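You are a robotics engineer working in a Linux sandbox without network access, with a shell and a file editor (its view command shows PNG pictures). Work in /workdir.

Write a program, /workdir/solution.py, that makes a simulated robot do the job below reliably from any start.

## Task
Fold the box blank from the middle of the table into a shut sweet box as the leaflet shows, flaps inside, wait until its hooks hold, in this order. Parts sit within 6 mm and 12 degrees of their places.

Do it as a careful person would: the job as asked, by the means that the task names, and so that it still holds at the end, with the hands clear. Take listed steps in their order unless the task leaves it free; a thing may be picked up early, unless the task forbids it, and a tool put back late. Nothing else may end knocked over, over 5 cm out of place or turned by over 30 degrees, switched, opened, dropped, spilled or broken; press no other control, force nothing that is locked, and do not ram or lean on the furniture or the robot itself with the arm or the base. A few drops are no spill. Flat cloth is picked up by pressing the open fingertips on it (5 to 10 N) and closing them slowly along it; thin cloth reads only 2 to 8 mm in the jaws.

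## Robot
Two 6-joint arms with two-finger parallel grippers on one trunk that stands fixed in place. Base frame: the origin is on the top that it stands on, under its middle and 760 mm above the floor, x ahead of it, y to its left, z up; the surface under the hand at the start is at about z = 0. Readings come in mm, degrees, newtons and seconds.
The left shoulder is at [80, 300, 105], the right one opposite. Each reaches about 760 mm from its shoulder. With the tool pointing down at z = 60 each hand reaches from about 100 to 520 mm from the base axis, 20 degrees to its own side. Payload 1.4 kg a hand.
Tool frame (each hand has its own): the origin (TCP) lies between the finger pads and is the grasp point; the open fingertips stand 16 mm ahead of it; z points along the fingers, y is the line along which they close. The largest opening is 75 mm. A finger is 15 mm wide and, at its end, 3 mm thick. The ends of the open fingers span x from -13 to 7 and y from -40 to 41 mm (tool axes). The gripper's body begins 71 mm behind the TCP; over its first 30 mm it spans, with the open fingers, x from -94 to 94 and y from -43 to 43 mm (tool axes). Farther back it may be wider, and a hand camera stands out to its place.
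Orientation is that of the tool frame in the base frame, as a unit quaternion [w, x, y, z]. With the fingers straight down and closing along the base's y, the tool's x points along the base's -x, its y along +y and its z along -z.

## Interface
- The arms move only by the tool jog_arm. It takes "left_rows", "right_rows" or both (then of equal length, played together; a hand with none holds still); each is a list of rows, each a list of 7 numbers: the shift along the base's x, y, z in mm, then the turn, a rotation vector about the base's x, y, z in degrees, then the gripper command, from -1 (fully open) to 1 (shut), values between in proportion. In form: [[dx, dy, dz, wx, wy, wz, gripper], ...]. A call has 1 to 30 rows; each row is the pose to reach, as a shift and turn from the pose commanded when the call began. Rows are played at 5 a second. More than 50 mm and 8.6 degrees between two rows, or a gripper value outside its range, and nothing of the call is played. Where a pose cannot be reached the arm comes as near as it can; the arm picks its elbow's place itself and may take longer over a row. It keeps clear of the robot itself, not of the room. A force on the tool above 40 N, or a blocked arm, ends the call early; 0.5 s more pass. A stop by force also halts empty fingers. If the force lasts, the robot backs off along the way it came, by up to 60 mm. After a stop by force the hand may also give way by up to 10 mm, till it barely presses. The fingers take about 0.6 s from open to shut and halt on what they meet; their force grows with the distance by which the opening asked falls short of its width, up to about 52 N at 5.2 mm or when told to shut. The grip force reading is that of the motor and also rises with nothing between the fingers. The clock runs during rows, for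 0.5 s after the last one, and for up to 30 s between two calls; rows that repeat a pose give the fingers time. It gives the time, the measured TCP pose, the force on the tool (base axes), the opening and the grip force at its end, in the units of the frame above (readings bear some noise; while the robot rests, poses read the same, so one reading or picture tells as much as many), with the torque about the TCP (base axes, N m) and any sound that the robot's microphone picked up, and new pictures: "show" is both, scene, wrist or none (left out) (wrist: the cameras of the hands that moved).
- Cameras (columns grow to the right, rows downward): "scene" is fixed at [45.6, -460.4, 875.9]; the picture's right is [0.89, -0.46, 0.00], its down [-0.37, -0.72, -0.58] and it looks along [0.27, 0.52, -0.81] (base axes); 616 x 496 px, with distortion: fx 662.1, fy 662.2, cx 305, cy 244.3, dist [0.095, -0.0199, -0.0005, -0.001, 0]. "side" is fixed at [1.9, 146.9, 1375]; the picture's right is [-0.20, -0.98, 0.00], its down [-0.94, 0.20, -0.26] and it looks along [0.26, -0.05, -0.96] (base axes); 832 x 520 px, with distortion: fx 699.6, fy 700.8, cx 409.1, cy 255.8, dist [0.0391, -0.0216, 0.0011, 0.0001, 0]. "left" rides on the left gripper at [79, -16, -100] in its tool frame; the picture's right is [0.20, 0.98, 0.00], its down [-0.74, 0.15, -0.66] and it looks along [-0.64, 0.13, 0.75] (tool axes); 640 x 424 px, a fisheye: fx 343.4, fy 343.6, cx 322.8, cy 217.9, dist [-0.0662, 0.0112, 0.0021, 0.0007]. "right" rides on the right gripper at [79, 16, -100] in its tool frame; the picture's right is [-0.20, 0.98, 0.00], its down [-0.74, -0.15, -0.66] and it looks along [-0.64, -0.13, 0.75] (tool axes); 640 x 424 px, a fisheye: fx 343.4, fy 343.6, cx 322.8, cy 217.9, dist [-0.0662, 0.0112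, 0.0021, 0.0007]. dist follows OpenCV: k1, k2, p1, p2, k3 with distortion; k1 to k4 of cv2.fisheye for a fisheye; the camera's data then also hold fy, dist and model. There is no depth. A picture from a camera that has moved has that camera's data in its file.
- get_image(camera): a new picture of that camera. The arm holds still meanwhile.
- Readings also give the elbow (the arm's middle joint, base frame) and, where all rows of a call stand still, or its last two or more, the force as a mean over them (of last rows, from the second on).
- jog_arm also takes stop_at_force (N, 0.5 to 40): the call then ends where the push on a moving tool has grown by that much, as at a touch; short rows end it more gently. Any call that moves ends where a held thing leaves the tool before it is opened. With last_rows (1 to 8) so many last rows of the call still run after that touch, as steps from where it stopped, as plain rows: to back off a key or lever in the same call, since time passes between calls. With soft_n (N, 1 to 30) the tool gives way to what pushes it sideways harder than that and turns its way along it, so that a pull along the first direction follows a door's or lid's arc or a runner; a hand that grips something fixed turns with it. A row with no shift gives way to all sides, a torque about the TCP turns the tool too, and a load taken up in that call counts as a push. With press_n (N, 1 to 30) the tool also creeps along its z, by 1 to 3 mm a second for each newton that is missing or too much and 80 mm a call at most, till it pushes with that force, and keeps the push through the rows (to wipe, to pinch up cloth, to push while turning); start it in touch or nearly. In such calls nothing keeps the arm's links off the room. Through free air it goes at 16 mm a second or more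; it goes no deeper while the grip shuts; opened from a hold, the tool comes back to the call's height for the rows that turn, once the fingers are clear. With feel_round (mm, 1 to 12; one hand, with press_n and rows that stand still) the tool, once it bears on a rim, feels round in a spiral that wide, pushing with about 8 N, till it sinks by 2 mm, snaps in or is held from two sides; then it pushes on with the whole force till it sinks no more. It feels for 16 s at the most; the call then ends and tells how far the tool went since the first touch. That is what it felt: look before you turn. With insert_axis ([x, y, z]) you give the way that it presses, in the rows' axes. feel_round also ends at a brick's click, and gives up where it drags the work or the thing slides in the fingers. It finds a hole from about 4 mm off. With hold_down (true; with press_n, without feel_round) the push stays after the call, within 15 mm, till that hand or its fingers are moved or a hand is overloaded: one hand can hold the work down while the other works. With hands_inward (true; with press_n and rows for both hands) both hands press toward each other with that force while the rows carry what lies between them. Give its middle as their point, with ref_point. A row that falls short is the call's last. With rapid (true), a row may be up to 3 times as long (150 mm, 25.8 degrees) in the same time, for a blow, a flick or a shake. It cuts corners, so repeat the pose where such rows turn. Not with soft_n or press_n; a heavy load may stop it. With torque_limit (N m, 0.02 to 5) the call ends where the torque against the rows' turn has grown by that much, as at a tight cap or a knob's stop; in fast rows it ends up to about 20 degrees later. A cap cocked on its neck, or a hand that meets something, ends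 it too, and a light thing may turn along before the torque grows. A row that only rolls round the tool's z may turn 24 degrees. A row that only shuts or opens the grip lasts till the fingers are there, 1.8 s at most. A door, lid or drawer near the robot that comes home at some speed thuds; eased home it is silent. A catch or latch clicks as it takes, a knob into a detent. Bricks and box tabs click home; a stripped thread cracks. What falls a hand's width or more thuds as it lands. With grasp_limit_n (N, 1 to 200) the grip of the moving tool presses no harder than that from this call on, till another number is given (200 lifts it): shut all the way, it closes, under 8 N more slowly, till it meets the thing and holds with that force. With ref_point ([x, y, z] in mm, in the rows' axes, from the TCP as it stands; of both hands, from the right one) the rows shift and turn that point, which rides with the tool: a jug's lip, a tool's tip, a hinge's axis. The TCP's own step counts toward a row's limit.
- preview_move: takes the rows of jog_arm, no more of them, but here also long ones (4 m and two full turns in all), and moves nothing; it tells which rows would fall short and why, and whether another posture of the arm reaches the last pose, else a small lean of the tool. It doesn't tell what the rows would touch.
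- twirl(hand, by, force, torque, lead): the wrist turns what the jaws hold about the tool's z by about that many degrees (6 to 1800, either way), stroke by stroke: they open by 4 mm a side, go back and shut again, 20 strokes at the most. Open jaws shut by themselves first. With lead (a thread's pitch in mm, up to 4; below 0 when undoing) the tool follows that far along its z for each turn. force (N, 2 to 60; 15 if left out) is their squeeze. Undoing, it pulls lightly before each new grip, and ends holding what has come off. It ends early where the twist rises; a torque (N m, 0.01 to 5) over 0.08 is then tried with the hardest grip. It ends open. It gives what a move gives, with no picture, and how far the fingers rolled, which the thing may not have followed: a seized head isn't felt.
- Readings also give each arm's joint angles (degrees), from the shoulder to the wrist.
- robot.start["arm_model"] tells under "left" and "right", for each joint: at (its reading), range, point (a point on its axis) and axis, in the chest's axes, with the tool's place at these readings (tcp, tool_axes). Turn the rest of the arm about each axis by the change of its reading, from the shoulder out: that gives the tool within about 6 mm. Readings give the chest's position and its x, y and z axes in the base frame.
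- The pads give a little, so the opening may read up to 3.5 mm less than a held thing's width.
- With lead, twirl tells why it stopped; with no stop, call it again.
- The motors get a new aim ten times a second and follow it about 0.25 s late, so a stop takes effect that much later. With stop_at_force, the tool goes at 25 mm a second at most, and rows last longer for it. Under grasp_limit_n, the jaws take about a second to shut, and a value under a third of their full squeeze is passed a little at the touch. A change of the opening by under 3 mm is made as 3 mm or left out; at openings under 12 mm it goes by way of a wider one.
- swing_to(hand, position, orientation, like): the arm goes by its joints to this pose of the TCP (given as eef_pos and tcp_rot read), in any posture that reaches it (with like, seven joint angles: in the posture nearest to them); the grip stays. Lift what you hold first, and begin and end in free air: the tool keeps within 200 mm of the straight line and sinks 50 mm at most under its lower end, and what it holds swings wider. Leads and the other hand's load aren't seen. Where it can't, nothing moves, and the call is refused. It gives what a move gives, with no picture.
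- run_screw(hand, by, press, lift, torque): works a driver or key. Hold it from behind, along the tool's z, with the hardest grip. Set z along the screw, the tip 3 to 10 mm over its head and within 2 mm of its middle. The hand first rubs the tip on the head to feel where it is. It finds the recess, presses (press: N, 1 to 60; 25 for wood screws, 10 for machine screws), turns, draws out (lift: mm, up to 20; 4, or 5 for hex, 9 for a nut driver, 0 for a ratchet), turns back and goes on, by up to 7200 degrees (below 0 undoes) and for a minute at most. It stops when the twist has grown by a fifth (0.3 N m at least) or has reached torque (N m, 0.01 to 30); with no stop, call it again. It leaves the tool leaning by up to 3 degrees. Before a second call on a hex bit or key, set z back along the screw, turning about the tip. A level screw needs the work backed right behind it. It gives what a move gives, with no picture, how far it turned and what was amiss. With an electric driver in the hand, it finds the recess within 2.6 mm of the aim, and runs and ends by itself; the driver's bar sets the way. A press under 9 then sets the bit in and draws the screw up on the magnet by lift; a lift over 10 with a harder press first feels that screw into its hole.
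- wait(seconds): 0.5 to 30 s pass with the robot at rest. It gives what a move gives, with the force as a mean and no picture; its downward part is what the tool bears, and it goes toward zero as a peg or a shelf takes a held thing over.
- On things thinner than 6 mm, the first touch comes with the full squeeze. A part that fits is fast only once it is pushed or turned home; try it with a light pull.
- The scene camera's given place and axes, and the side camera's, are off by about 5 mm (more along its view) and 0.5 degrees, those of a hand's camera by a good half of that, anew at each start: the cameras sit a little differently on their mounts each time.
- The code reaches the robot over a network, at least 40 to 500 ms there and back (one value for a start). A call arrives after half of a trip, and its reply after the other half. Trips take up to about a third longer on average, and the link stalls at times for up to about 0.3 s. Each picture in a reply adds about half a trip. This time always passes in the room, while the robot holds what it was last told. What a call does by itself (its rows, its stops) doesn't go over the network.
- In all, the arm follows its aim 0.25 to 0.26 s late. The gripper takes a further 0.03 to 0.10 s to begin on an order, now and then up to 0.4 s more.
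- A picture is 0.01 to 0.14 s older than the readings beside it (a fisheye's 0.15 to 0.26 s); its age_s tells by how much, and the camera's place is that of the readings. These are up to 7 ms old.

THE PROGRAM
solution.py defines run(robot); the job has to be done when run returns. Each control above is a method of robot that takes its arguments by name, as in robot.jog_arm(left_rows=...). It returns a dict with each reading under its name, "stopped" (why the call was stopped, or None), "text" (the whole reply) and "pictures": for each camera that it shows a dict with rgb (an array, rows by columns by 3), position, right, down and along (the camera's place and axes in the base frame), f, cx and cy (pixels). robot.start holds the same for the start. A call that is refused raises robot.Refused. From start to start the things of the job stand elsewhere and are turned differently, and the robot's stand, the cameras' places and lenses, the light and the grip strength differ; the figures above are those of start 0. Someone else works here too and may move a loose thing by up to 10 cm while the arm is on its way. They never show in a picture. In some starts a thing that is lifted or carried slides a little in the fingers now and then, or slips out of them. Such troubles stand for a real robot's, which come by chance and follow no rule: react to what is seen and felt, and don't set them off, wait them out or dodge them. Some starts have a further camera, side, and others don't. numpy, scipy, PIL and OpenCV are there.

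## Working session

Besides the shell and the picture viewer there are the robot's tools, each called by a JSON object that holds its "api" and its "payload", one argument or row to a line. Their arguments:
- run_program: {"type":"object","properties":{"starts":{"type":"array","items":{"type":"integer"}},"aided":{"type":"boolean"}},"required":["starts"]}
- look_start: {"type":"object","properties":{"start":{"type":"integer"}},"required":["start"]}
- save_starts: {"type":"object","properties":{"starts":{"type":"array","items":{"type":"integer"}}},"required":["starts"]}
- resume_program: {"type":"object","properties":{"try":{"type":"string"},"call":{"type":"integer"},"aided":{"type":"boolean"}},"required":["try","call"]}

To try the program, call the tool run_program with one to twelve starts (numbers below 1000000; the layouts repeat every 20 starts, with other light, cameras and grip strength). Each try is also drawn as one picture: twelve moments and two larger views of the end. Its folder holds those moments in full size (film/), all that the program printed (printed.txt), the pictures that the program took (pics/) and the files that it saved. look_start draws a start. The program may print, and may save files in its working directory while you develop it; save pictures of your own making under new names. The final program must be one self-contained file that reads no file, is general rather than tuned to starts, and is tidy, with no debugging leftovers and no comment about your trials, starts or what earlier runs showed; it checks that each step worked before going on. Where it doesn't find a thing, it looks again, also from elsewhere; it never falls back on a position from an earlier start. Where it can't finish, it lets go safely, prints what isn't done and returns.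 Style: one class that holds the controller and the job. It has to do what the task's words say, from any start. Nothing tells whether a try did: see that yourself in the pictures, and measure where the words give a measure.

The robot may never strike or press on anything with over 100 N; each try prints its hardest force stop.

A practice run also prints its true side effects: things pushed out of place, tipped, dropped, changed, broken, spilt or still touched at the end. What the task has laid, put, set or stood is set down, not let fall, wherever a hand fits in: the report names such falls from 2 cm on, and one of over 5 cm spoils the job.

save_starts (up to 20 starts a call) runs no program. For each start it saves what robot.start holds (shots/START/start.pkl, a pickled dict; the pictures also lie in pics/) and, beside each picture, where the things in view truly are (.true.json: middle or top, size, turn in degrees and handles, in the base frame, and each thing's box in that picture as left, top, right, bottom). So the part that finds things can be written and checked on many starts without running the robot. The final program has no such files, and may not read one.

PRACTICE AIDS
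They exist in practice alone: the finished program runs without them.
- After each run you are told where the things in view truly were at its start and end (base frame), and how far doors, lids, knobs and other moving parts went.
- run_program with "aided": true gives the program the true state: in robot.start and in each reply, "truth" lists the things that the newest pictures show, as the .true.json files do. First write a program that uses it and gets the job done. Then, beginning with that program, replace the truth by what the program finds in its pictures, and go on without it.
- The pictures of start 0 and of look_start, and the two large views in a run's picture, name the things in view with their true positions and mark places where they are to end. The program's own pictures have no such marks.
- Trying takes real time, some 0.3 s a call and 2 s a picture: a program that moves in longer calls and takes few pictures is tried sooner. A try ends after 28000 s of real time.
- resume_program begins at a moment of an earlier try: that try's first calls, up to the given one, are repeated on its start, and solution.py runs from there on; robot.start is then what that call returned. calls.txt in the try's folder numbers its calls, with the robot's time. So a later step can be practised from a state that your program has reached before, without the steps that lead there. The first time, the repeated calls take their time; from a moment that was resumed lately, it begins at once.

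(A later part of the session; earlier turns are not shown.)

```bash
cd /workdir; sed -n 1,420p dev/sol.py
```

```text
"""Folds a sweet box from its blank with two arms.

A jointed model of the blank is fitted to the edges in the hand cameras' pictures, together with the
errors of both arms. Every fold is planned on that model and measured afterwards. When a step fails,
the robot lets go, finds the box again and goes on from the first step whose result is missing.
"""
import contextlib
import itertools

import cv2
import numpy as np
from scipy.sparse.csgraph import dijkstra
from scipy.spatial import KDTree
from scipy.spatial.transform import Rotation

# ---------------------------------------------------------------- geometry


def unit(v):
    v = np.asarray(v, float)
    return v / np.linalg.norm(v)


def rot(v):
    """Rotation matrix of a rotation vector in degrees."""
    return cv2.Rodrigues(np.radians(np.asarray(v, float)))[0]


def rotvec(R):
    return Rotation.from_matrix(R).as_rotvec(degrees=True)


def frame(R=np.eye(3), p=(0, 0, 0)):
    T = np.eye(4)
    T[:3, :3], T[:3, 3] = R, p
    return T


def tool_frame(tip, z, x):
    """The frame at tip whose fingers point along z and whose camera side faces about x."""
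    z, y = unit(z), unit(np.cross(z, x))
    return frame(np.column_stack([np.cross(y, z), y, z]), tip)


def turn_about(point, v):
    R = rot(v)
    return frame(R, point - R @ point)


def inv(T):
    return frame(T[:3, :3].T, -T[:3, :3].T @ T[:3, 3])


def carry(T, X):
    return np.asarray(X, float) @ T[:3, :3].T + T[:3, 3]


def back_off(T, distance):
    return T @ frame(p=[0, 0, -distance])


def raised(T, height):
    return frame(p=[0, 0, height]) @ T


def on_table(yaw, x, y):
    return frame(rot([0, 0, yaw]), [x, y, 0])


def filled(points):
    """The points of a convex body and points on the lines between them."""
    points, f = points[::1 + len(points) // 30], np.linspace(0, 0.5, 3)[:, None, None, None]
    return (f * points[:, None] + (1 - f) * points[None]).reshape(-1, 3)


def squared_up(M):
    U, _, V = np.linalg.svd(M)
    return U @ V


def twist(axis, point):
    """Motion of one degree about a line, as (rotation, shift of the origin)."""
    return np.radians(np.r_[axis, np.cross(point, axis)])


def shift(axis):
    return np.r_[0, 0, 0, axis]


def sin(a):
    return np.sin(np.radians(a))


def cos(a):
    return np.cos(np.radians(a))


def project(cam, X):
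    """Points in camera axes to pixels."""
    k, x, y, z = cam['dist'], X[..., 0], X[..., 1], X[..., 2]
    if cam['model'] == 'fisheye':
        r = np.hypot(x, y) + 1e-9
        t = np.arctan2(r, z)
        s = t * np.polyval([k[3], k[2], k[1], k[0], 1], t * t) / r
    else:
        z = np.maximum(z, 1)
        s = np.polyval([k[1], k[0], 1], np.minimum((x * x + y * y) / z ** 2, 1)) / z
    return np.stack([cam['f'] * x * s + cam['cx'], cam['fy'] * y * s + cam['cy']], -1)


def rays(cam, px):
    """Pixels to directions in camera axes."""
    k = cam['dist']
    a, b = (px[..., 0] - cam['cx']) / cam['f'], (px[..., 1] - cam['cy']) / cam['fy']
    d = t = np.hypot(a, b) + 1e-9
    fisheye = cam['model'] == 'fisheye'
    for _ in range(8):
        t = d / np.polyval([k[3], k[2], k[1], k[0], 1] if fisheye else [k[1], k[0], 1], t * t)
    t = t if fisheye else np.arctan(t)
    return np.stack([a / d * np.sin(t), b / d * np.sin(t), np.cos(t)], -1)


def sample(image, px, how=cv2.INTER_LINEAR):
    return cv2.remap(image, px[..., 0].astype(np.float32), px[..., 1].astype(np.float32), how)


# ---------------------------------------------------------------- the blank
# Box axes: u along the floor, v toward the lid, z up. The end at +u is "R", that at -u is "L".
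# A panel is (parent, point on its crease, outward direction, outline) on the flat blank.

def blank_panels():
    ear = [(113 + 11 * cos(a), 87 + 11 * sin(a)) for a in np.linspace(-45, 130, 7)]
    hook = [(90.3, 55.3), (130.5, 57), (130.5, 63.5), (117.5, 76), *ear, (103, 93.5), (90.3, 104)]

    def strip(u, v0, v1):
        return [(-u, v0), (u, v0), (u, v1), (-u, v1)]

    panels = {'floor': (None, (0, 0), (0, 1), strip(89, -54, 54)),
              'front': ('floor', (0, -54), (0, -1), strip(90.3, -54, -104)),
              'back': ('floor', (0, 54), (0, 1), strip(90.3, 54, 104.3)),
              'lid': ('back', (0, 104.3), (0, 1), strip(87, 104.3, 210.3)),
              'tuck': ('lid', (0, 210.3), (0, 1), strip(85.5, 210.3, 240))}
    at_each_end = {'end': ('floor', [(89, -53), (138, -53), (138, 53), (89, 53)]),
                   'fhook': ('front', [(u, -v) for u, v in hook]),
                   'bhook': ('back', hook),
                   'side': ('lid', [(87, 106), (124, 114.5), (124, 201.5), (87, 209.5)]),
                   'corner': ('tuck', [(85.5, 211), (125.5, 218), (125.5, 238), (85.5, 240)])}
    for end, s in (('R', 1), ('L', -1)):
        for name, (parent, outline) in at_each_end.items():
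            panels[name + end] = (parent, (s * outline[0][0], 0), (s, 0), [(s * u, v) for u, v in outline])
    return panels


PANELS = blank_panels()
PANEL = {name: i for i, name in enumerate(PANELS)}
PARENT = [PANEL.get(p[0], -1) for p in PANELS.values()]
HINGE = np.array([[*p[1], 0] for p in PANELS.values()], float)
AXIS = np.array([[p[2][1], -p[2][0], 0] for p in PANELS.values()], float)
OUTLINE = [np.array(p[3], float) for p in PANELS.values()]
CARRIED_BY = np.zeros((len(PANELS), len(PANELS)), bool)
for _i in range(1, len(PANELS)):
    CARRIED_BY[_i] = CARRIED_BY[PARENT[_i]] | (np.arange(len(PANELS)) == _i)
RIM, CREASE, SLIT = range(3)


def edge_points(step=4.0):
    """Points on all edges of the flat blank: panel, kind, place, tangent, inward direction."""
    rows = []

    def add(i, a, b, kind, inward):
        count, t = max(1, round(np.linalg.norm(b - a) / step)), unit(b - a)
        for f in (np.arange(count) + 0.5) / count:
            rows.append([i, kind, *(a + f * (b - a)), 0, *t, 0, -inward * t[1], inward * t[0], 0])

    for i, P in enumerate(OUTLINE):
        Q = np.roll(P, -1, 0)
        inward = np.sign((P[:, 0] * Q[:, 1] - P[:, 1] * Q[:, 0]).sum())
        for a, b in zip(P, Q):
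            on = [j for j in range(1, len(PANELS))
                  if abs(np.cross(np.c_[[a, b], [0, 0]] - HINGE[j], AXIS[j])).max() < 0.1]
            if not any(PARENT[j] == i for j in on):
                add(i, a, b, CREASE if i in on else RIM, inward)
    for (end, s), t in itertools.product((('R', 1), ('L', -1)), (1, -1)):
        add(PANEL['end' + end], np.array([110 * s, 27 * t]), np.array([128 * s, 41.7 * t]), SLIT, 1)
    r = np.array(rows)
    return r[:, 0].astype(int), r[:, 1].astype(int), r[:, 2:5], r[:, 5:8], r[:, 8:11]


EDGE_PANEL, EDGE_KIND, EDGE_PLACE, EDGE_TANGENT, EDGE_INWARD = edge_points()
GRID = [np.vstack([EDGE_PLACE[EDGE_PANEL == i][::2] * f + np.r_[P.mean(0), 0] * (1 - f) for f in (1, 0.7, 0.4)])
        for i, P in enumerate(OUTLINE)]


def panel_frames(box, angles):
    T = [box]
    for i in range(1, len(PANELS)):
        T.append(T[PARENT[i]] @ turn_about(HINGE[i], AXIS[i] * angles[i]))
    return np.array(T)


def on_lid(u, along, depth, lid):
    """Box axes of a point so far along the lid from its hinge and so deep under it."""
    return np.array([u, 54 - along * sin(lid) - depth * cos(lid), 51.5 + along * cos(lid) - depth * sin(lid)])


def first_hit(T, D):
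    """How far the rays D go to the nearest panel (frames T in camera axes); inf for a miss."""
    best = np.full(len(D), np.inf)
    for F, a in zip(T, OUTLINE):
        o, d = -F[:3, 3] @ F[:3, :3], D @ F[:3, :3]
        t = -o[2] / np.where(abs(d[:, 2]) < 1e-9, 1e-9, d[:, 2])
        p = o[:2] + t[:, None] * d[:, :2]
        k = np.flatnonzero((t > 0) & (t < best) & (p > a.min(0)).all(1) & (p < a.max(0)).all(1))
        b, x, y = np.roll(a, -1, 0), p[k, :1], p[k, 1:]
        crossing = a[:, 0] + (y - a[:, 1]) * (b[:, 0] - a[:, 0]) / (b[:, 1] - a[:, 1] + 1e-9)
        k = k[(((a[:, 1] > y) != (b[:, 1] > y)) & (x < crossing)).sum(1) % 2 == 1]
        best[k] = t[k]
    return best


# ---------------------------------------------------------------- the robot

HANDS = ('left', 'right')
SIDE = {'left': -1, 'right': 1}
END = {'left': 'L', 'right': 'R'}
OTHER = {'left': 'right', 'right': 'left'}
HOME = np.array([-90.0, 270, -15])  # yaw, x and y at which both hands reach all creases
FAR = 520  # the leaflet and the finished boxes stand beyond this x
ROOMY = 25
JOINTS = [0, 1, 3, 4, 5, 6]
TIP = frame(p=(0, 0, 16))
OPEN = 75.0
BALL = np.array([unit(v) for v in itertools.product((-1, 0, 1), repeat=3) if any(v)])


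def hand_hulls(width):
    """Convex parts of a hand, in the frame of its fingertips."""
    hulls = []
    for s in (1, -1):
        cuts = [[[x, s * (width / 2 + y), -back] for x, y in ((7, 0), (7, thick), (7 - wide, 0), (7 - wide, 0.6 * thick))]
                for back, wide, thick in ((0, 10, 1.7), (27, 34, 6.5), (50, 61, 16), (67, 98, 23), (88, 101, 23))]
        hulls += [np.array(a + b) for a, b in zip(cuts, cuts[1:])]
    return hulls + [np.array(list(itertools.product((-94, 10), (-45, 45), (-76, -116))), float)]


class Halt(Exception):
    """A step could not be done."""


# Parts of the estimated state: the box's pose and crease angles; for each arm its joint offsets,
# the shift and tilt of its base and the mount of its camera.
POSE, ANGLES = slice(0, 6), slice(6, 21)
ARM = {'left': 21, 'right': 38}
MOUNT = {'left': 32, 'right': 49}
STATE = 55
CARD_Z = 1.2


class BoxFolder:
    def __init__(self, robot):
        self.robot = robot
        self.now = dict(robot.start)
        self.model = {}
        for hand in HANDS:
            m, chest = robot.start['arm_model'][hand], np.array(robot.start['chest position'])
            self.model[hand] = dict(
                at=np.array(m['at'])[JOINTS], range=np.array(m['range'])[JOINTS],
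                point=np.array(m['point'])[JOINTS] + chest, axis=np.array([unit(m['axis'][j]) for j in JOINTS]),
                tool=frame(squared_up(np.array(m['tool_axes']).T), np.array(m['tcp']) + chest) @ TIP)
        self.aim = {hand: self.joints(hand) for hand in HANDS}
        self.width = {hand: OPEN for hand in HANDS}
        self.done = 0
        self.views = []
        self.prior = None
        self.x = np.zeros(STATE)
        self.x[3:6] = 310, 0, CARD_Z
        self.x[ANGLES] = [0, 35, 0, 0, 30] + [30] * 10
        arm = [2.5] * 6 + [7, 7, 7, 1, 1] + [0.4] * 3 + [3, 3, 4]
        self.P = np.diag(np.array([0.2, 0.2, 5, 12, 12, 0.3, 1e-3] + [20] * 14 + arm + arm) ** 2)

    # ------------------------------------------------------------ kinematics

    def chain(self, hand, q):
        """Fingertip frame, and a point and the direction of each joint's axis."""
        m, T, points, axes = self.model[hand], np.eye(4), [], []
        for point, axis, angle in zip(m['point'], m['axis'], q - m['at']):
            points.append(carry(T, point))
            axes.append(T[:3, :3] @ axis)
            T = T @ turn_about(point, axis * angle)
        return T @ m['tool'], np.array(points), np.array(axes)

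    def joints(self, hand):
        return np.array(self.now[hand + '_joint angles'])[JOINTS]

    def read_pose(self, hand):
        w, *xyz = self.now[hand + '_tcp_rot']
        return frame(Rotation.from_quat([*xyz, w]).as_matrix(), self.now[hand + '_eef_pos']) @ TIP

    def true_chain(self, hand, q, x=None):
        """Like chain, for where the arm truly is at the readings q."""
        c = (self.x if x is None else x)[ARM[hand]:]
        base = frame(p=c[6:9]) @ turn_about(self.model[hand]['point'][0], [c[9], c[10], 0])
        T, points, axes = self.chain(hand, q + c[:6])
        return base @ T, carry(base, points), axes @ base[:3, :3].T

    def pose(self, hand):
        return self.true_chain(hand, self.joints(hand))[0]

    def solve(self, hand, goal, seed=None):
        """Joint readings that truly bring the fingertips to goal; None if out of reach."""
        low, high = (self.model[hand]['range'] + [1.5, -1.5]).T
        toward = goal[:2, 3] - self.model[hand]['point'][0, :2]
        heading = np.degrees(np.arctan2(toward[1], toward[0]))
        for q in [seed] if seed is not None else [[-heading, 10, 80, 50, 90, r] for r in (0, 90, -90)]:
            for _ in range(40):
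                T, points, axes = self.true_chain(hand, np.array(q, float))
                miss = np.r_[goal[:3, 3] - T[:3, 3], 150 * np.radians(rotvec(goal[:3, :3] @ T[:3, :3].T))]
                if abs(miss).max() < 0.03:
                    return np.array(q, float)
                J = np.vstack([np.cross(axes, T[:3, 3] - points).T, 150 * axes.T])
                step = np.degrees(np.linalg.solve(J.T @ J + 25 * np.eye(6), J.T @ miss))
                q = np.clip(q + step * min(1, 25 / abs(step).max()), low, high)
        return None

    # ------------------------------------------------------------ seeing

    @property
    def box(self):
        return self.box_frame(self.x)

    @staticmethod
    def box_frame(x):
        return frame(rot([x[0], x[1], 0]) @ rot([0, 0, x[2]]), x[3:6])

    def angle(self, name):
        return self.x[ANGLES][PANEL[name]]

    def loosen(self, index, spread, value=None):
        """Forgets what is known of one number of the state."""
        self.views = []
        self.P[index, :] = self.P[:, index] = 0
        self.P[index, index] = spread ** 2
        if value is not None:
            self.x[index] = value

    def expect(self, spread, **angles):
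        for name, value in angles.items():
            self.loosen(ANGLES.start + PANEL[name], spread, value)

    def disturb(self, slide, turn, lift=0.3, tilt=0.3):
        """The box may have moved by so much."""
        for i, spread in ((0, tilt), (1, tilt), (5, lift)):
            self.loosen(i, spread, CARD_Z if i == 5 else 0)
        self.P[[2, 3, 4], [2, 3, 4]] += np.array([turn, slide, slide]) ** 2

    def camera(self, view, x):
        """A view's camera frame in state x, and the motion that each number of the state gives it."""
        name, C, motion = view['name'], view['given'], np.zeros((STATE, 6))
        if name in HANDS:
            (T, points, axes), i = self.true_chain(name, view['q'], x), MOUNT[name]
            C = T @ inv(view['read']) @ C @ frame(rot(x[i:i + 3]), x[i + 3:i + 6])
            motion[ARM[name]:i + 6] = ([twist(a, p) for a, p in zip(axes, points)] + [shift(e) for e in np.eye(3)]
                                       + [twist(e, points[0]) for e in np.eye(3)[:2]]
                                       + [twist(e, C[:3, 3]) for e in C[:3, :3].T] + [shift(e) for e in C[:3, :3].T])
        return C, motion

    def make_view(self, name, cam):
        """A picture's colours and brightness, its likeness to card, and where the robot does not hide it."""
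        view = dict(name=name, cam=cam, given=frame(
            squared_up(np.column_stack([cam['right'], cam['down'], cam['along']])), cam['position']))
        if name in HANDS:
            view.update(q=self.joints(name), read=self.read_pose(name))
        rgb = cam['rgb'].astype(np.float32)
        red, green, blue = cv2.split(np.log(cv2.GaussianBlur(rgb, (0, 0), 1.1) + 10))
        view['card'] = np.clip(((red + green) / 2 - blue) / 0.28, 0, 1)
        view['colours'] = cv2.split(cv2.GaussianBlur(rgb, (0, 0), 0.8))
        view['light'] = np.log(cv2.GaussianBlur(rgb.mean(2), (0, 0), 0.9) + 10)
        free = view['free'] = np.zeros(red.shape, np.uint8)
        free[3:-3, 3:-3] = 1
        if name in HANDS:
            free &= cv2.circle(np.zeros_like(free), (round(cam['cx']), round(cam['cy'])), 335, 1, -1)
        to_camera = inv(self.camera(view, self.x)[0])
        for hand in HANDS:
            for part in self.body(hand, self.joints(hand), self.now[hand + '_width'])[:9 if hand == name else None]:
                X = carry(to_camera, filled(part))
                X = X[X[:, 2] > 0.1 * np.linalg.norm(X, axis=1)]
                if len(X) > 2:
                    hull = cv2.convexHull(project(cam, X).round().astype(np.int32))
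                    cv2.fillConvexPoly(free, hull, 0)
                    cv2.polylines(free, [hull], True, 0, 21 if name in HANDS else 9)
        return view

    @staticmethod
    def edge_scores(view, T, reach, wanted=True):
        """For the edge points in sight: how much the picture looks like such an edge, across it."""
        cam, R = view['cam'], T[EDGE_PANEL, :3, :3]
        X = np.einsum('nij,nj->ni', R, EDGE_PLACE) + T[EDGE_PANEL, :3, 3]
        p = project(cam, X)
        along = project(cam, X + np.einsum('nij,nj->ni', R, EDGE_TANGENT)) - p
        inward = project(cam, X + np.einsum('nij,nj->ni', R, EDGE_INWARD)) - p
        scale, far = np.linalg.norm(along, axis=1) + 1e-9, np.linalg.norm(X, axis=1)
        along /= scale[:, None]
        n = along[:, ::-1] * [-1, 1]
        n *= np.where((inward * n).sum(1) < 0, 1, -1)[:, None]
        k = np.flatnonzero(wanted & (X[:, 2] > 0.3 * far) & (scale > 0.25)
                           & (sample(view['free'], p[:, None], cv2.INTER_NEAREST)[:, 0] > 0))
        k = k[first_hit(T, X[k]) > 1 - 2.5 / far[k]]
        if len(k) < 2:
            return None
        X, p, n, along, scale, kind = X[k], p[k], n[k], along[k], scale[k], EDGE_KIND[k]
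        within, beyond, farther = np.isfinite(first_hit(T, rays(cam, np.vstack(
            [p + n * o for o in (-3, 2.5, min(reach, 6) + 1)])))).reshape(3, -1)
        outline = within & ~beyond & ~farther & (kind != SLIT)
        fold = ~within & beyond & farther & (kind == CREASE)
        across = np.arange(-reach - 3, reach + 3.5)
        grid = (p[:, None, None] + n[:, None, None] * across[None, :, None, None]
                + (along * np.clip(1.4 * scale, 1, 3.5)[:, None])[:, None, None] * np.linspace(-1, 1, 5)[:, None])

        def profile(image):
            a = sample(image, grid.reshape(len(k), -1, 2)).reshape(len(k), -1, 5).mean(2)
```

```bash
cd /workdir; sed -n 420,800p dev/sol.py
```

```text
            a = sample(image, grid.reshape(len(k), -1, 2)).reshape(len(k), -1, 5).mean(2)
            return {d: a[:, 3 + d:len(across) - 3 + d] for d in range(-3, 4)}

        c, light, free = profile(view['card']), profile(view['light']), profile(view['free'])
        colours = [profile(colour) for colour in view['colours']]
        jump = np.sqrt(sum((a[-1] - a[1]) ** 2 for a in colours))
        jump /= np.maximum(cv2.dilate(jump, np.ones((1, 5))), sum(a[-3] + a[3] for a in colours) / 75 + 1.2)
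        step = 5 * jump * np.clip((c[-2] + c[-3] - c[2] - c[3]) / 2, -0.7, 0.7)
        ridge = light[0] - (light[-2] + light[2] + light[-3] + light[3]) / 4
        sharp = abs(light[-1] - light[1])
        on_card = (np.minimum(c[-3], c[3]) > 0.25) & (within & beyond)[:, None]
        inner = np.choose(kind[:, None], [np.maximum(1.5 * ridge - 0.5 * sharp, sharp) / 0.04,
                                          np.maximum(2.2 * ridge - 0.5 * sharp, 0.8 * sharp) / 0.03, -ridge / 0.03])
        score = np.select([outline[:, None], fold[:, None], on_card], [step, -step, inner])
        score = np.maximum(score, 0) * (np.minimum(free[-3], free[3]) > 0.9)
        return dict(k=k, X=X, p=p, n=n, scale=scale, outline=outline | fold, inner=within & beyond, score=score)

    def find_edges(self, view, T, reach):
        """Adds how far from its expected place each edge point is seen, and a weight."""
        m = self.edge_scores(view, T, reach)
        if m:
            S, across = m['score'], np.arange(-reach, reach + 0.5)
            peak = np.zeros(S.shape, bool)
            peak[:, 1:-1] = (S[:, 1:-1] >= S[:, :-2]) & (S[:, 1:-1] > S[:, 2:])
            j = (np.minimum(S, 2.5 + 0.1 * S) * peak * np.exp(-(across / reach) ** 2)).argmax(1)
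            i, j = np.arange(len(S)), np.clip(j, 1, len(across) - 2)
            a, b, c = S[i, j - 1], S[i, j], S[i, j + 1]
            m['offset'] = across[j] + np.clip(0.5 * (a - c) / np.minimum(a - 2 * b + c, -1e-6), -0.5, 0.5)
            m['weight'] = (np.where(m['outline'], 1, 0.7 if reach <= 6 else 0.25)
                           * (peak[i, j] & (b > 1)) * np.minimum(m['scale'], 1))
        return m

    def linearise(self, views, x, reach):
        """Rows d(offset)/d(state, each camera's own wobble), offsets and weights."""
        panels = panel_frames(self.box_frame(x), x[ANGLES])
        box = ([twist(e, x[3:6]) for e in np.eye(3)] + [shift(e) for e in np.eye(3)]
               + [twist(F[:3, :3] @ a, carry(F, p)) for F, a, p in zip(panels, AXIS, HINGE)])
        out = []
        for i, view in enumerate(views):
            C, motion = self.camera(view, x)
            pivot, own = carry(C, [0, 0, 130]), slice(STATE + 6 * i, STATE + 6 * i + 6)
            C = frame(p=x[own][3:]) @ turn_about(pivot, x[own][:3]) @ C
            m = view['edges'] = self.find_edges(view, inv(C) @ panels, reach)
            view['panels'] = inv(C) @ panels
            if not m:
                continue
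            g = np.stack([((project(view['cam'], m['X'] + 0.01 * e) - m['p']) * m['n']).sum(1) / 0.01
                          for e in np.eye(3)], 1) @ C[:3, :3].T
            h = np.hstack([np.cross(carry(C, m['X']), g), g])
            J = np.zeros((len(h), len(x)))
            J[:, :STATE] = -h @ motion.T
            J[:, :ANGLES.stop] = h @ np.array(box).T
            J[:, ANGLES] *= CARRIED_BY[EDGE_PANEL[m['k']]]
            J[:, own] = -h @ np.array([twist(e, pivot) for e in np.eye(3)] + [shift(e) for e in np.eye(3)]).T
            out.append((J, m['offset'], m['weight']))
        return [np.concatenate(part) for part in zip(*out)]

    def fit(self, start, reaches):
        """The state that fits the views best, and its covariance."""
        views, wobble = self.views, np.zeros(6 * len(self.views))
        prior, x = np.r_[self.prior[0], wobble], np.r_[start, wobble]
        known = np.diag(np.r_[np.zeros(STATE), np.tile([0.3] * 3 + [0.9] * 3, len(views)) ** -2.0])
        known[:STATE, :STATE] = np.linalg.inv(self.prior[1])
        for reach in reaches:
            rows = self.linearise(views, x, reach)
            if not rows:
                return self.prior
            (J, offset, weight), spread, step = rows, max(reach / 4, 1), np.zeros(len(x))
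            for widen in (2.5, 1, 1, 1, 1, 1):
                w = weight / (1 + ((offset - J @ step) / (widen * spread)) ** 2) ** 2 / (2 * spread) ** 2
                H = J.T @ (J * w[:, None]) + known
                step = np.linalg.solve(H, J.T @ (w * offset) - known @ (x - prior))
            x += step
        self.linearise(views, x, 4)
        return x[:STATE], np.linalg.inv(H)[:STATE, :STATE]

    def scan_angles(self, x):
        """Tries each doubtful crease over its range and keeps the angle whose edges are seen best."""
        x = x.copy()
        boxes = [view['panels'][0] for view in self.views]
        angles, expected = x[ANGLES], self.prior[0][ANGLES]
        for i, spread in enumerate(np.sqrt(np.diag(self.prior[1])[ANGLES])):
            if spread < 4:
                continue
            trials, merits = [angles[i], *np.arange(-3 * spread, 3 * spread, 3.5) + expected[i]], []
            for angles[i] in trials:
                merit = -((angles[i] - expected[i]) / spread) ** 2
                for view, box in zip(self.views, boxes):
                    m = self.edge_scores(view, panel_frames(box, angles), 2, EDGE_PANEL == i)
                    if m:
                        merit += ((np.clip(m['score'].max(1), 0, 2) - 0.8) * np.minimum(m['scale'], 1)
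                                  * np.where(m['outline'], 1, 0.5 * m['inner'])).sum()
                merits.append(merit)
            angles[i] = trials[np.argmax(merits)]
        return x

    def absorb(self, views, anywhere=False):
        """Updates the state from new views; gives the share of the outline that is seen where it should be."""
        if not self.views:
            self.prior = self.x.copy(), self.P.copy()
        self.views += views
        start = self.x
        for view in views if anywhere else []:
            _, *place = self.search(view, 70, range(-15, 16, 3))
            start = start + self.state_for(view, place) - self.x
        x, _ = self.fit(start, (20, 14, 10, 7, 5))
        self.x, self.P = self.fit(self.scan_angles(x), (7, 5, 4, 4))
        found = [((m['weight'] > 0) & (abs(m['offset']) < 2))[m['outline']] for m in (v['edges'] for v in views) if m]
        return sum(f.sum() for f in found) / (10 + sum(map(len, found)))

    def search(self, view, span, turns):
        """Where the box's shadow on the table, as the camera casts it, best covers card: (score, yaw, x, y)."""
        C, cell, size = self.camera(view, self.x)[0], 3.0, 100
        count = size + round(span / cell)
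        axis = np.arange(-count, count + 1) * cell
        X = carry(inv(C), np.dstack([*np.meshgrid(self.x[3] + axis, self.x[4] + axis), np.zeros((len(axis),) * 2)]))
        px = project(view['cam'], X)
        seen = sample(view['free'], px, cv2.INTER_NEAREST) * (X[..., 2] > 0.3 * np.linalg.norm(X, axis=2))
        evidence = (np.clip(3 * sample(view['card'], px) - 1.3, -1, 1) * seen).astype(np.float32)
        places, best = axis[size:-size], (0.0, *self.x[2:5])
        for yaw in self.x[2] + np.array(turns):
            shadow = np.zeros((2 * size + 1,) * 2, np.uint8)
            for F, outline in zip(panel_frames(frame(rot([0, 0, yaw]), self.x[3:6]), self.x[ANGLES]), OUTLINE):
                ray = carry(F, np.c_[outline, np.zeros(len(outline))]) - C[:3, 3]
                ground = C[:2, 3] + ray[:, :2] * C[2, 3] / np.maximum(-ray[:, 2:], 10)
                cv2.fillPoly(shadow, [((ground - self.x[3:5]) / cell + size).round().astype(np.int32)], 1)
            inner, outer = cv2.erode(shadow, np.ones((11, 11))), cv2.dilate(shadow, np.ones((11, 11)))
            template = (2.0 * shadow - 0.7 * inner - outer).astype(np.float32)
            score = cv2.matchTemplate(evidence, template, cv2.TM_CCORR)
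            row, column = np.unravel_index(score.argmax(), score.shape)
            best = max(best, (score.max(), yaw, self.x[3] + places[column], self.x[4] + places[row]))
        return best

    def state_for(self, view, place):
        """The likeliest state in which this view shows the box at place (yaw, x, y)."""
        to_place = np.zeros((3, 6))
        to_place[0, 2] = np.degrees(1)
        to_place[1:] = np.array([np.r_[np.cross(self.x[3:6], e), e] for e in np.eye(3)[:2]])
        J = -to_place @ self.camera(view, self.x)[1].T
        J[:, 2:5] = np.eye(3)
        return self.x + self.P @ J.T @ np.linalg.solve(J @ self.P @ J.T + np.eye(3), np.array(place) - self.x[2:5])

    def new_views(self, cameras):
        self.call('wait', seconds=0.5)
        return [self.make_view(name, self.call('get_image', camera=name)['pictures'][name]) for name in cameras]

    def look(self, *hands, anywhere=False):
        """Measures the box with the hands' cameras; halts if it is not about where it should be."""
        before = self.x.copy(), self.P.copy(), []
        if self.absorb(self.new_views(hands), anywhere) < 0.3:
            self.x, self.P, self.views = before
            raise Halt('the box is not seen where it should be')

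    def confirm(self, **least):
        for name, angle in least.items():
            if self.angle(name) < angle:
                raise Halt(f'the crease "{name}" is seen at {self.angle(name):.0f} degrees only')

    # ------------------------------------------------------------ moving

    def call(self, tool, **arguments):
        try:
            reply = getattr(self.robot, tool)(**arguments)
        except self.robot.Refused as refusal:
            raise Halt(f'a call was refused: {refusal}') from refusal
        self.now.update(reply)
        return reply

    def aimed(self, hand):
        return self.true_chain(hand, self.aim[hand])[0]

    def play(self, steps, hold=0):
        """Plays steps, for each hand a list of (joints, opening), and stays for hold more rows."""
        steps = {hand: s + s[-1:] * (hold + max(map(len, steps.values())) - len(s)) for hand, s in steps.items()}
        for first in range(0, max(map(len, steps.values())), 30):
            rows = {}
            for hand, s in steps.items():
                A = self.chain(hand, self.aim[hand])[0] @ inv(TIP)
                poses = [(self.chain(hand, q)[0] @ inv(TIP), w) for q, w in s[first:first + 30]]
                rows[hand + '_rows'] = [np.r_[T[:3, 3] - A[:3, 3], rotvec(T[:3, :3] @ A[:3, :3].T),
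                                              np.clip(1 - 2 * w / OPEN, -1, 1)].tolist() for T, w in poses]
            reply = self.call('jog_arm', show='none', **rows)
            stopped = reply['stopped'] or 'out of reach' in reply['text'] and 'an arm fell short of its way'
            for hand, s in steps.items():
                self.aim[hand], self.width[hand] = s[first:first + 30][-1]
                if stopped:
                    self.aim[hand] = self.joints(hand)
            if stopped:
                raise Halt(stopped)

    def move(self, paths, speed=12, turn=6, hold=0):
        """Takes the hands through their way points (frame, opening) in straight lines, at speed mm a row."""
        paths = {hand: [(self.aimed(hand), self.width[hand])] + list(path) for hand, path in paths.items()}
        steps = {hand: [(self.aim[hand], self.width[hand])] for hand in paths}
        for k in range(1, max(map(len, paths.values()))):
            legs = {hand: (*path[min(k, len(path)) - 1], *path[min(k, len(path) - 1)]) for hand, path in paths.items()}
            count = max(int(np.ceil(max(np.linalg.norm(B[:3, 3] - A[:3, 3]) / speed, abs(b - a) / (2 * speed), 1,
                                        np.linalg.norm(rotvec(B[:3, :3] @ A[:3, :3].T)) / turn)))
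                        for A, a, B, b in legs.values())
            for (hand, (A, a, B, b)), f in itertools.product(legs.items(), np.arange(1, count + 1) / count):
                T = frame(rot(f * rotvec(B[:3, :3] @ A[:3, :3].T)) @ A[:3, :3], A[:3, 3] + f * (B[:3, 3] - A[:3, 3]))
                q = self.solve(hand, T, steps[hand][-1][0])
                if q is None:
                    raise Halt(f'the {hand} hand cannot reach {T[:3, 3].round()}')
                steps[hand].append((q, a + f * (b - a)))
        self.play({hand: s[1:] for hand, s in steps.items()}, hold)

    def room(self, hand, q):
        """How far a posture is from the joints' ends (degrees) and from the robot's body (thirds of mm)."""
        if q is None:
            return -1
        T, points, _ = self.chain(hand, q)
        low, high = self.model[hand]['range'].T
        eye, wrist = carry(T, [[89, 0, -127], [-44, 0, -140]])
        trunk = np.linalg.norm(np.vstack([points[3:], eye, wrist])[:, :2], axis=1).min() - 75
        own_arm = np.linalg.norm(eye - np.vstack([np.linspace(points[0], points[1], 3),
                                                  np.linspace(points[1], points[2], 9)]), axis=1).min() - 85
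        return min((q - low).min(), (high - q).min(), trunk / 3, own_arm / 3)

    def body(self, hand, q, width):
        """Convex parts of a hand (the first nine) and of its camera and arm, as points in the base frame."""
        T, points, _ = self.true_chain(hand, q)
        eye, wrist = carry(T, [[89, 18 * SIDE[hand], -127], [-44, 0, -135]])
        links = [*points, wrist]
        return ([carry(T, h) for h in hand_hulls(width)]
                + [np.vstack([eye + 22 * BALL, carry(T, [0, 0, -130]) + 10 * BALL])]
                + [np.vstack([a + 40 * BALL, b + 40 * BALL]) for a, b in zip(links, links[1:])])

    def clearance_gauge(self, hand, width):
        """A function that tells about how far a posture stays from the box, the other arm and the room."""
        shape = np.vstack([filled(hull) for hull in hand_hulls(width)])
        shape = shape[np.unique((shape / 12).round(), axis=0, return_index=True)[1]]
        other = self.body(OTHER[hand], self.aim[OTHER[hand]], self.width[OTHER[hand]])
        things = KDTree(np.vstack([*map(carry, panel_frames(self.box, self.x[ANGLES]), GRID), *map(filled, other)]))

        def clearance(q):
            T, points, _ = self.true_chain(hand, q)
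            eye, wrist = carry(T, [[89, 18 * SIDE[hand], -127], [-44, 0, -135]])
            arm = np.linspace(points[2:], [*points[3:], wrist], 6).reshape(-1, 3)
            spots = np.vstack([carry(T, shape), eye, arm])
            radii = np.r_[np.full(len(shape), 3), 22, np.full(len(arm), 38)]
            gaps = [things.query(spots, distance_upper_bound=70)[0], spots[:, 2] + 10,
                    np.maximum(FAR - spots[:, 0], spots[:, 2] - 260) + 12]
            return min((np.array(gaps) - radii).min(), ROOMY, 10 + 5 * self.room(hand, q))

        return clearance

    def route(self, hand, goal, clearance):
        """Joint stations up to goal: a short way through scattered postures that keeps clear of things."""
        def risk(q):
            return (ROOMY - clearance(q)) ** 3 / 80

        ends, chance = [self.aim[hand], goal], np.random.default_rng(0)
        posts = [self.solve(hand, raised(back_off(self.true_chain(hand, q)[0], back), up), q)
                 for q, back, up in itertools.product(ends, (0, 50, 110), (0, 70))]
        posts = [q for q in posts if q is not None]
        for a, b in chance.integers(len(posts), size=(60, 2)):
            between = posts[a] + chance.random() * (posts[b] - posts[a])
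            posts.append(between + chance.normal([-8, -4, -12, 8, 0, 0], [12, 5, 10, 10, 10, 10]))
        posts = np.array(ends + [q for q in posts if risk(q) < 5])
        cost, tried, best = abs(posts[:, None] - posts).max(2) + 10, set(), (np.inf, [1, 0])
        while len(tried) < 150:
            before, way = dijkstra(cost, indices=0, return_predecessors=True)[1], [1]
            while way[-1]:
                way.append(before[way[-1]])
            legs = {(min(leg), max(leg)) for leg in zip(way, way[1:])}
            for a, b in legs - tried:
                cost[[a, b], [b, a]] += sum(map(risk, np.linspace(posts[a], posts[b], 2 + int(cost[a, b] / 5))[1:-1]))
            best = min(best, (sum(cost[leg] for leg in legs), way))
            if legs <= tried:
                break
            tried |= legs
        return list(posts[best[1][-2::-1]])

    def travel(self, hand, T, width=OPEN):
        """Takes a hand through free air to the frame T, by its joints."""
        goal, way = self.solve(hand, T), []
        if goal is None:
            raise Halt(f'the {hand} hand cannot reach {T[:3, 3].round()}')
        stations = self.route(hand, goal, self.clearance_gauge(hand, max(width, self.width[hand])))
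        for start, end in zip([self.aim[hand]] + stations, stations):
            marks = [self.chain(hand, q)[0] for q in np.linspace(start, end, 7)]
            count = 6 * max(max(np.linalg.norm(B[:3, 3] - A[:3, 3]) / 36,
                                np.linalg.norm(rotvec(B[:3, :3] @ A[:3, :3].T)) / 8.2)
                            for A, B in zip(marks, marks[1:]))
            way += list(np.linspace(start, end, 2 + int(count))[1:])
        self.play({hand: list(zip(way, np.linspace(self.width[hand], width, len(way) + 1)[1:]))})

    # ------------------------------------------------------------ places at the box

    @property
    def level(self):
        return on_table(*self.x[2:5])

    def at(self, hand, tip, z, x):
        """A fingertip frame from box axes, in which +u is the hand's own end."""
        mirror = np.array([SIDE[hand], 1, 1])
        return self.level @ tool_frame(mirror * tip, mirror * z, mirror * x)

    def leaning(self, hand, tip, heading, lean):
        """Fingers that point down, leaning toward the lid (heading 0) or toward the other end (90)."""
        ahead, up = np.array([-sin(heading), cos(heading), 0]), np.array([0, 0, 1])
        return self.at(hand, tip, sin(lean) * ahead - cos(lean) * up, -cos(lean) * ahead - sin(lean) * up)

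    def gripping(self, grip, **angles):
        """Where a grip (a panel and the fingertip frame on the flat blank) is, with creases at these angles."""
        A = [angles.get(name, self.angle(name)) for name in PANELS]
        return panel_frames(raised(self.level, CARD_Z), A)[PANEL[grip[0]]] @ grip[1]

    @staticmethod
    def flap_grip(hand, flap, u, v, lean):
        """A grip from the hand's own end on a flap there; lean turns the fingers toward the lid's edge."""
        s = SIDE[hand]
        return flap + END[hand], tool_frame([s * u, v, 0], [-s * cos(lean), sin(lean), 0], [0, -1, 0])

    @staticmethod
    def front_grip(hand, u=35, lean=45, camera=1):
        """A grip on the front wall, with the camera toward the hand's own end (1) or the other (-1)."""
        s = SIDE[hand]
        return 'front', tool_frame([s * u, -80, 0], [-s * sin(lean), cos(lean), 0], [s * camera, 0, 0])

    @staticmethod
    def viewpoint(target, heading, lean, distance):
        """The fingertip frame at which a hand's camera looks at target."""
        R = rot([0, 0, heading])
        T = tool_frame([0, 0, 0], R @ [sin(lean), 0, -cos(lean)], R @ [-cos(lean), 0, -sin(lean)])
        return frame(p=target - carry(T, [79, 0, -116] + distance * unit([-0.55, 0, 0.83]))) @ T

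    def reaches(self, hand, *poses):
        return all(self.room(hand, self.solve(hand, T)) > 3 for T in poses)

    # ------------------------------------------------------------ handling

    def take(self, grips, lift=0, width=28, up=35):
        """Pinches panels after a close look; lift raises them by some degrees, so that a finger fits below."""
        def poses():
            return {hand: self.gripping(g, **{g[0]: self.angle(g[0]) + lift}) for hand, g in grips.items()}

        for hand, T in poses().items():
            self.travel(hand, raised(back_off(T, 45 if up else 60), up))
        self.look(*grips)
        self.move({hand: [(back_off(T, 35), width), (T, width)] for hand, T in poses().items()}, speed=14)
        self.move({hand: [(T, 0)] for hand, T in poses().items()}, hold=2)
        self.expect(2, **{name: self.angle(name) + lift for name, _ in grips.values()})

    def swing(self, grips, down=0, **to):
        """Turns creases to these angles with the pinching hands, which press the box down by so many mm."""
        start = {name: self.angle(name) for name in to}
        count = 1 + int(max(abs(to[name] - start[name]) for name in to) / 12)
        way = [{name: start[name] + f * (to[name] - start[name]) for name in to} for f in np.linspace(0, 1, count + 1)]
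        self.move({hand: [(raised(self.gripping(grip, **angles), -down), 0) for angles in way[1:]]
                   for hand, grip in grips.items()}, turn=7)
        self.expect(2, **to)

    def let_go(self, *hands, back=45, up=35):
        paths = {}
        for hand in hands:
            T, width = self.aimed(hand), max(self.width[hand], 24)
            paths[hand] = [(T, width)] * 3 + [(back_off(T, back), width), (raised(back_off(T, back), up), OPEN)]
        self.move(paths, speed=18)
        self.disturb(2, 1.5, 1, 1)

    def park(self, hand):
        self.travel(hand, tool_frame([280, -250 * SIDE[hand], 150], [0.2, 0, -1], [-1, 0, 0]))

    def withdraw(self):
        """Lets go of whatever is held, as far as the arms allow, and parks both hands."""
        for hand in HANDS:
            with contextlib.suppress(Halt):
                self.move({hand: [(self.aimed(hand), max(self.width[hand], 24))]}, hold=3)
                self.let_go(hand)
        for hand in HANDS:
            with contextlib.suppress(Halt):
                self.park(hand)

    # ------------------------------------------------------------ finding and placing the box

    def overlook(self, hand, heading):
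        """Takes a hand's camera to where it sees the whole box from about this heading."""
        middle = carry(self.level, [0, 60, 0] if self.angle('back') < 45 else [0, 0, 60]) - [0, 60 * SIDE[hand], 0]
        clearance = self.clearance_gauge(hand, OPEN)
```

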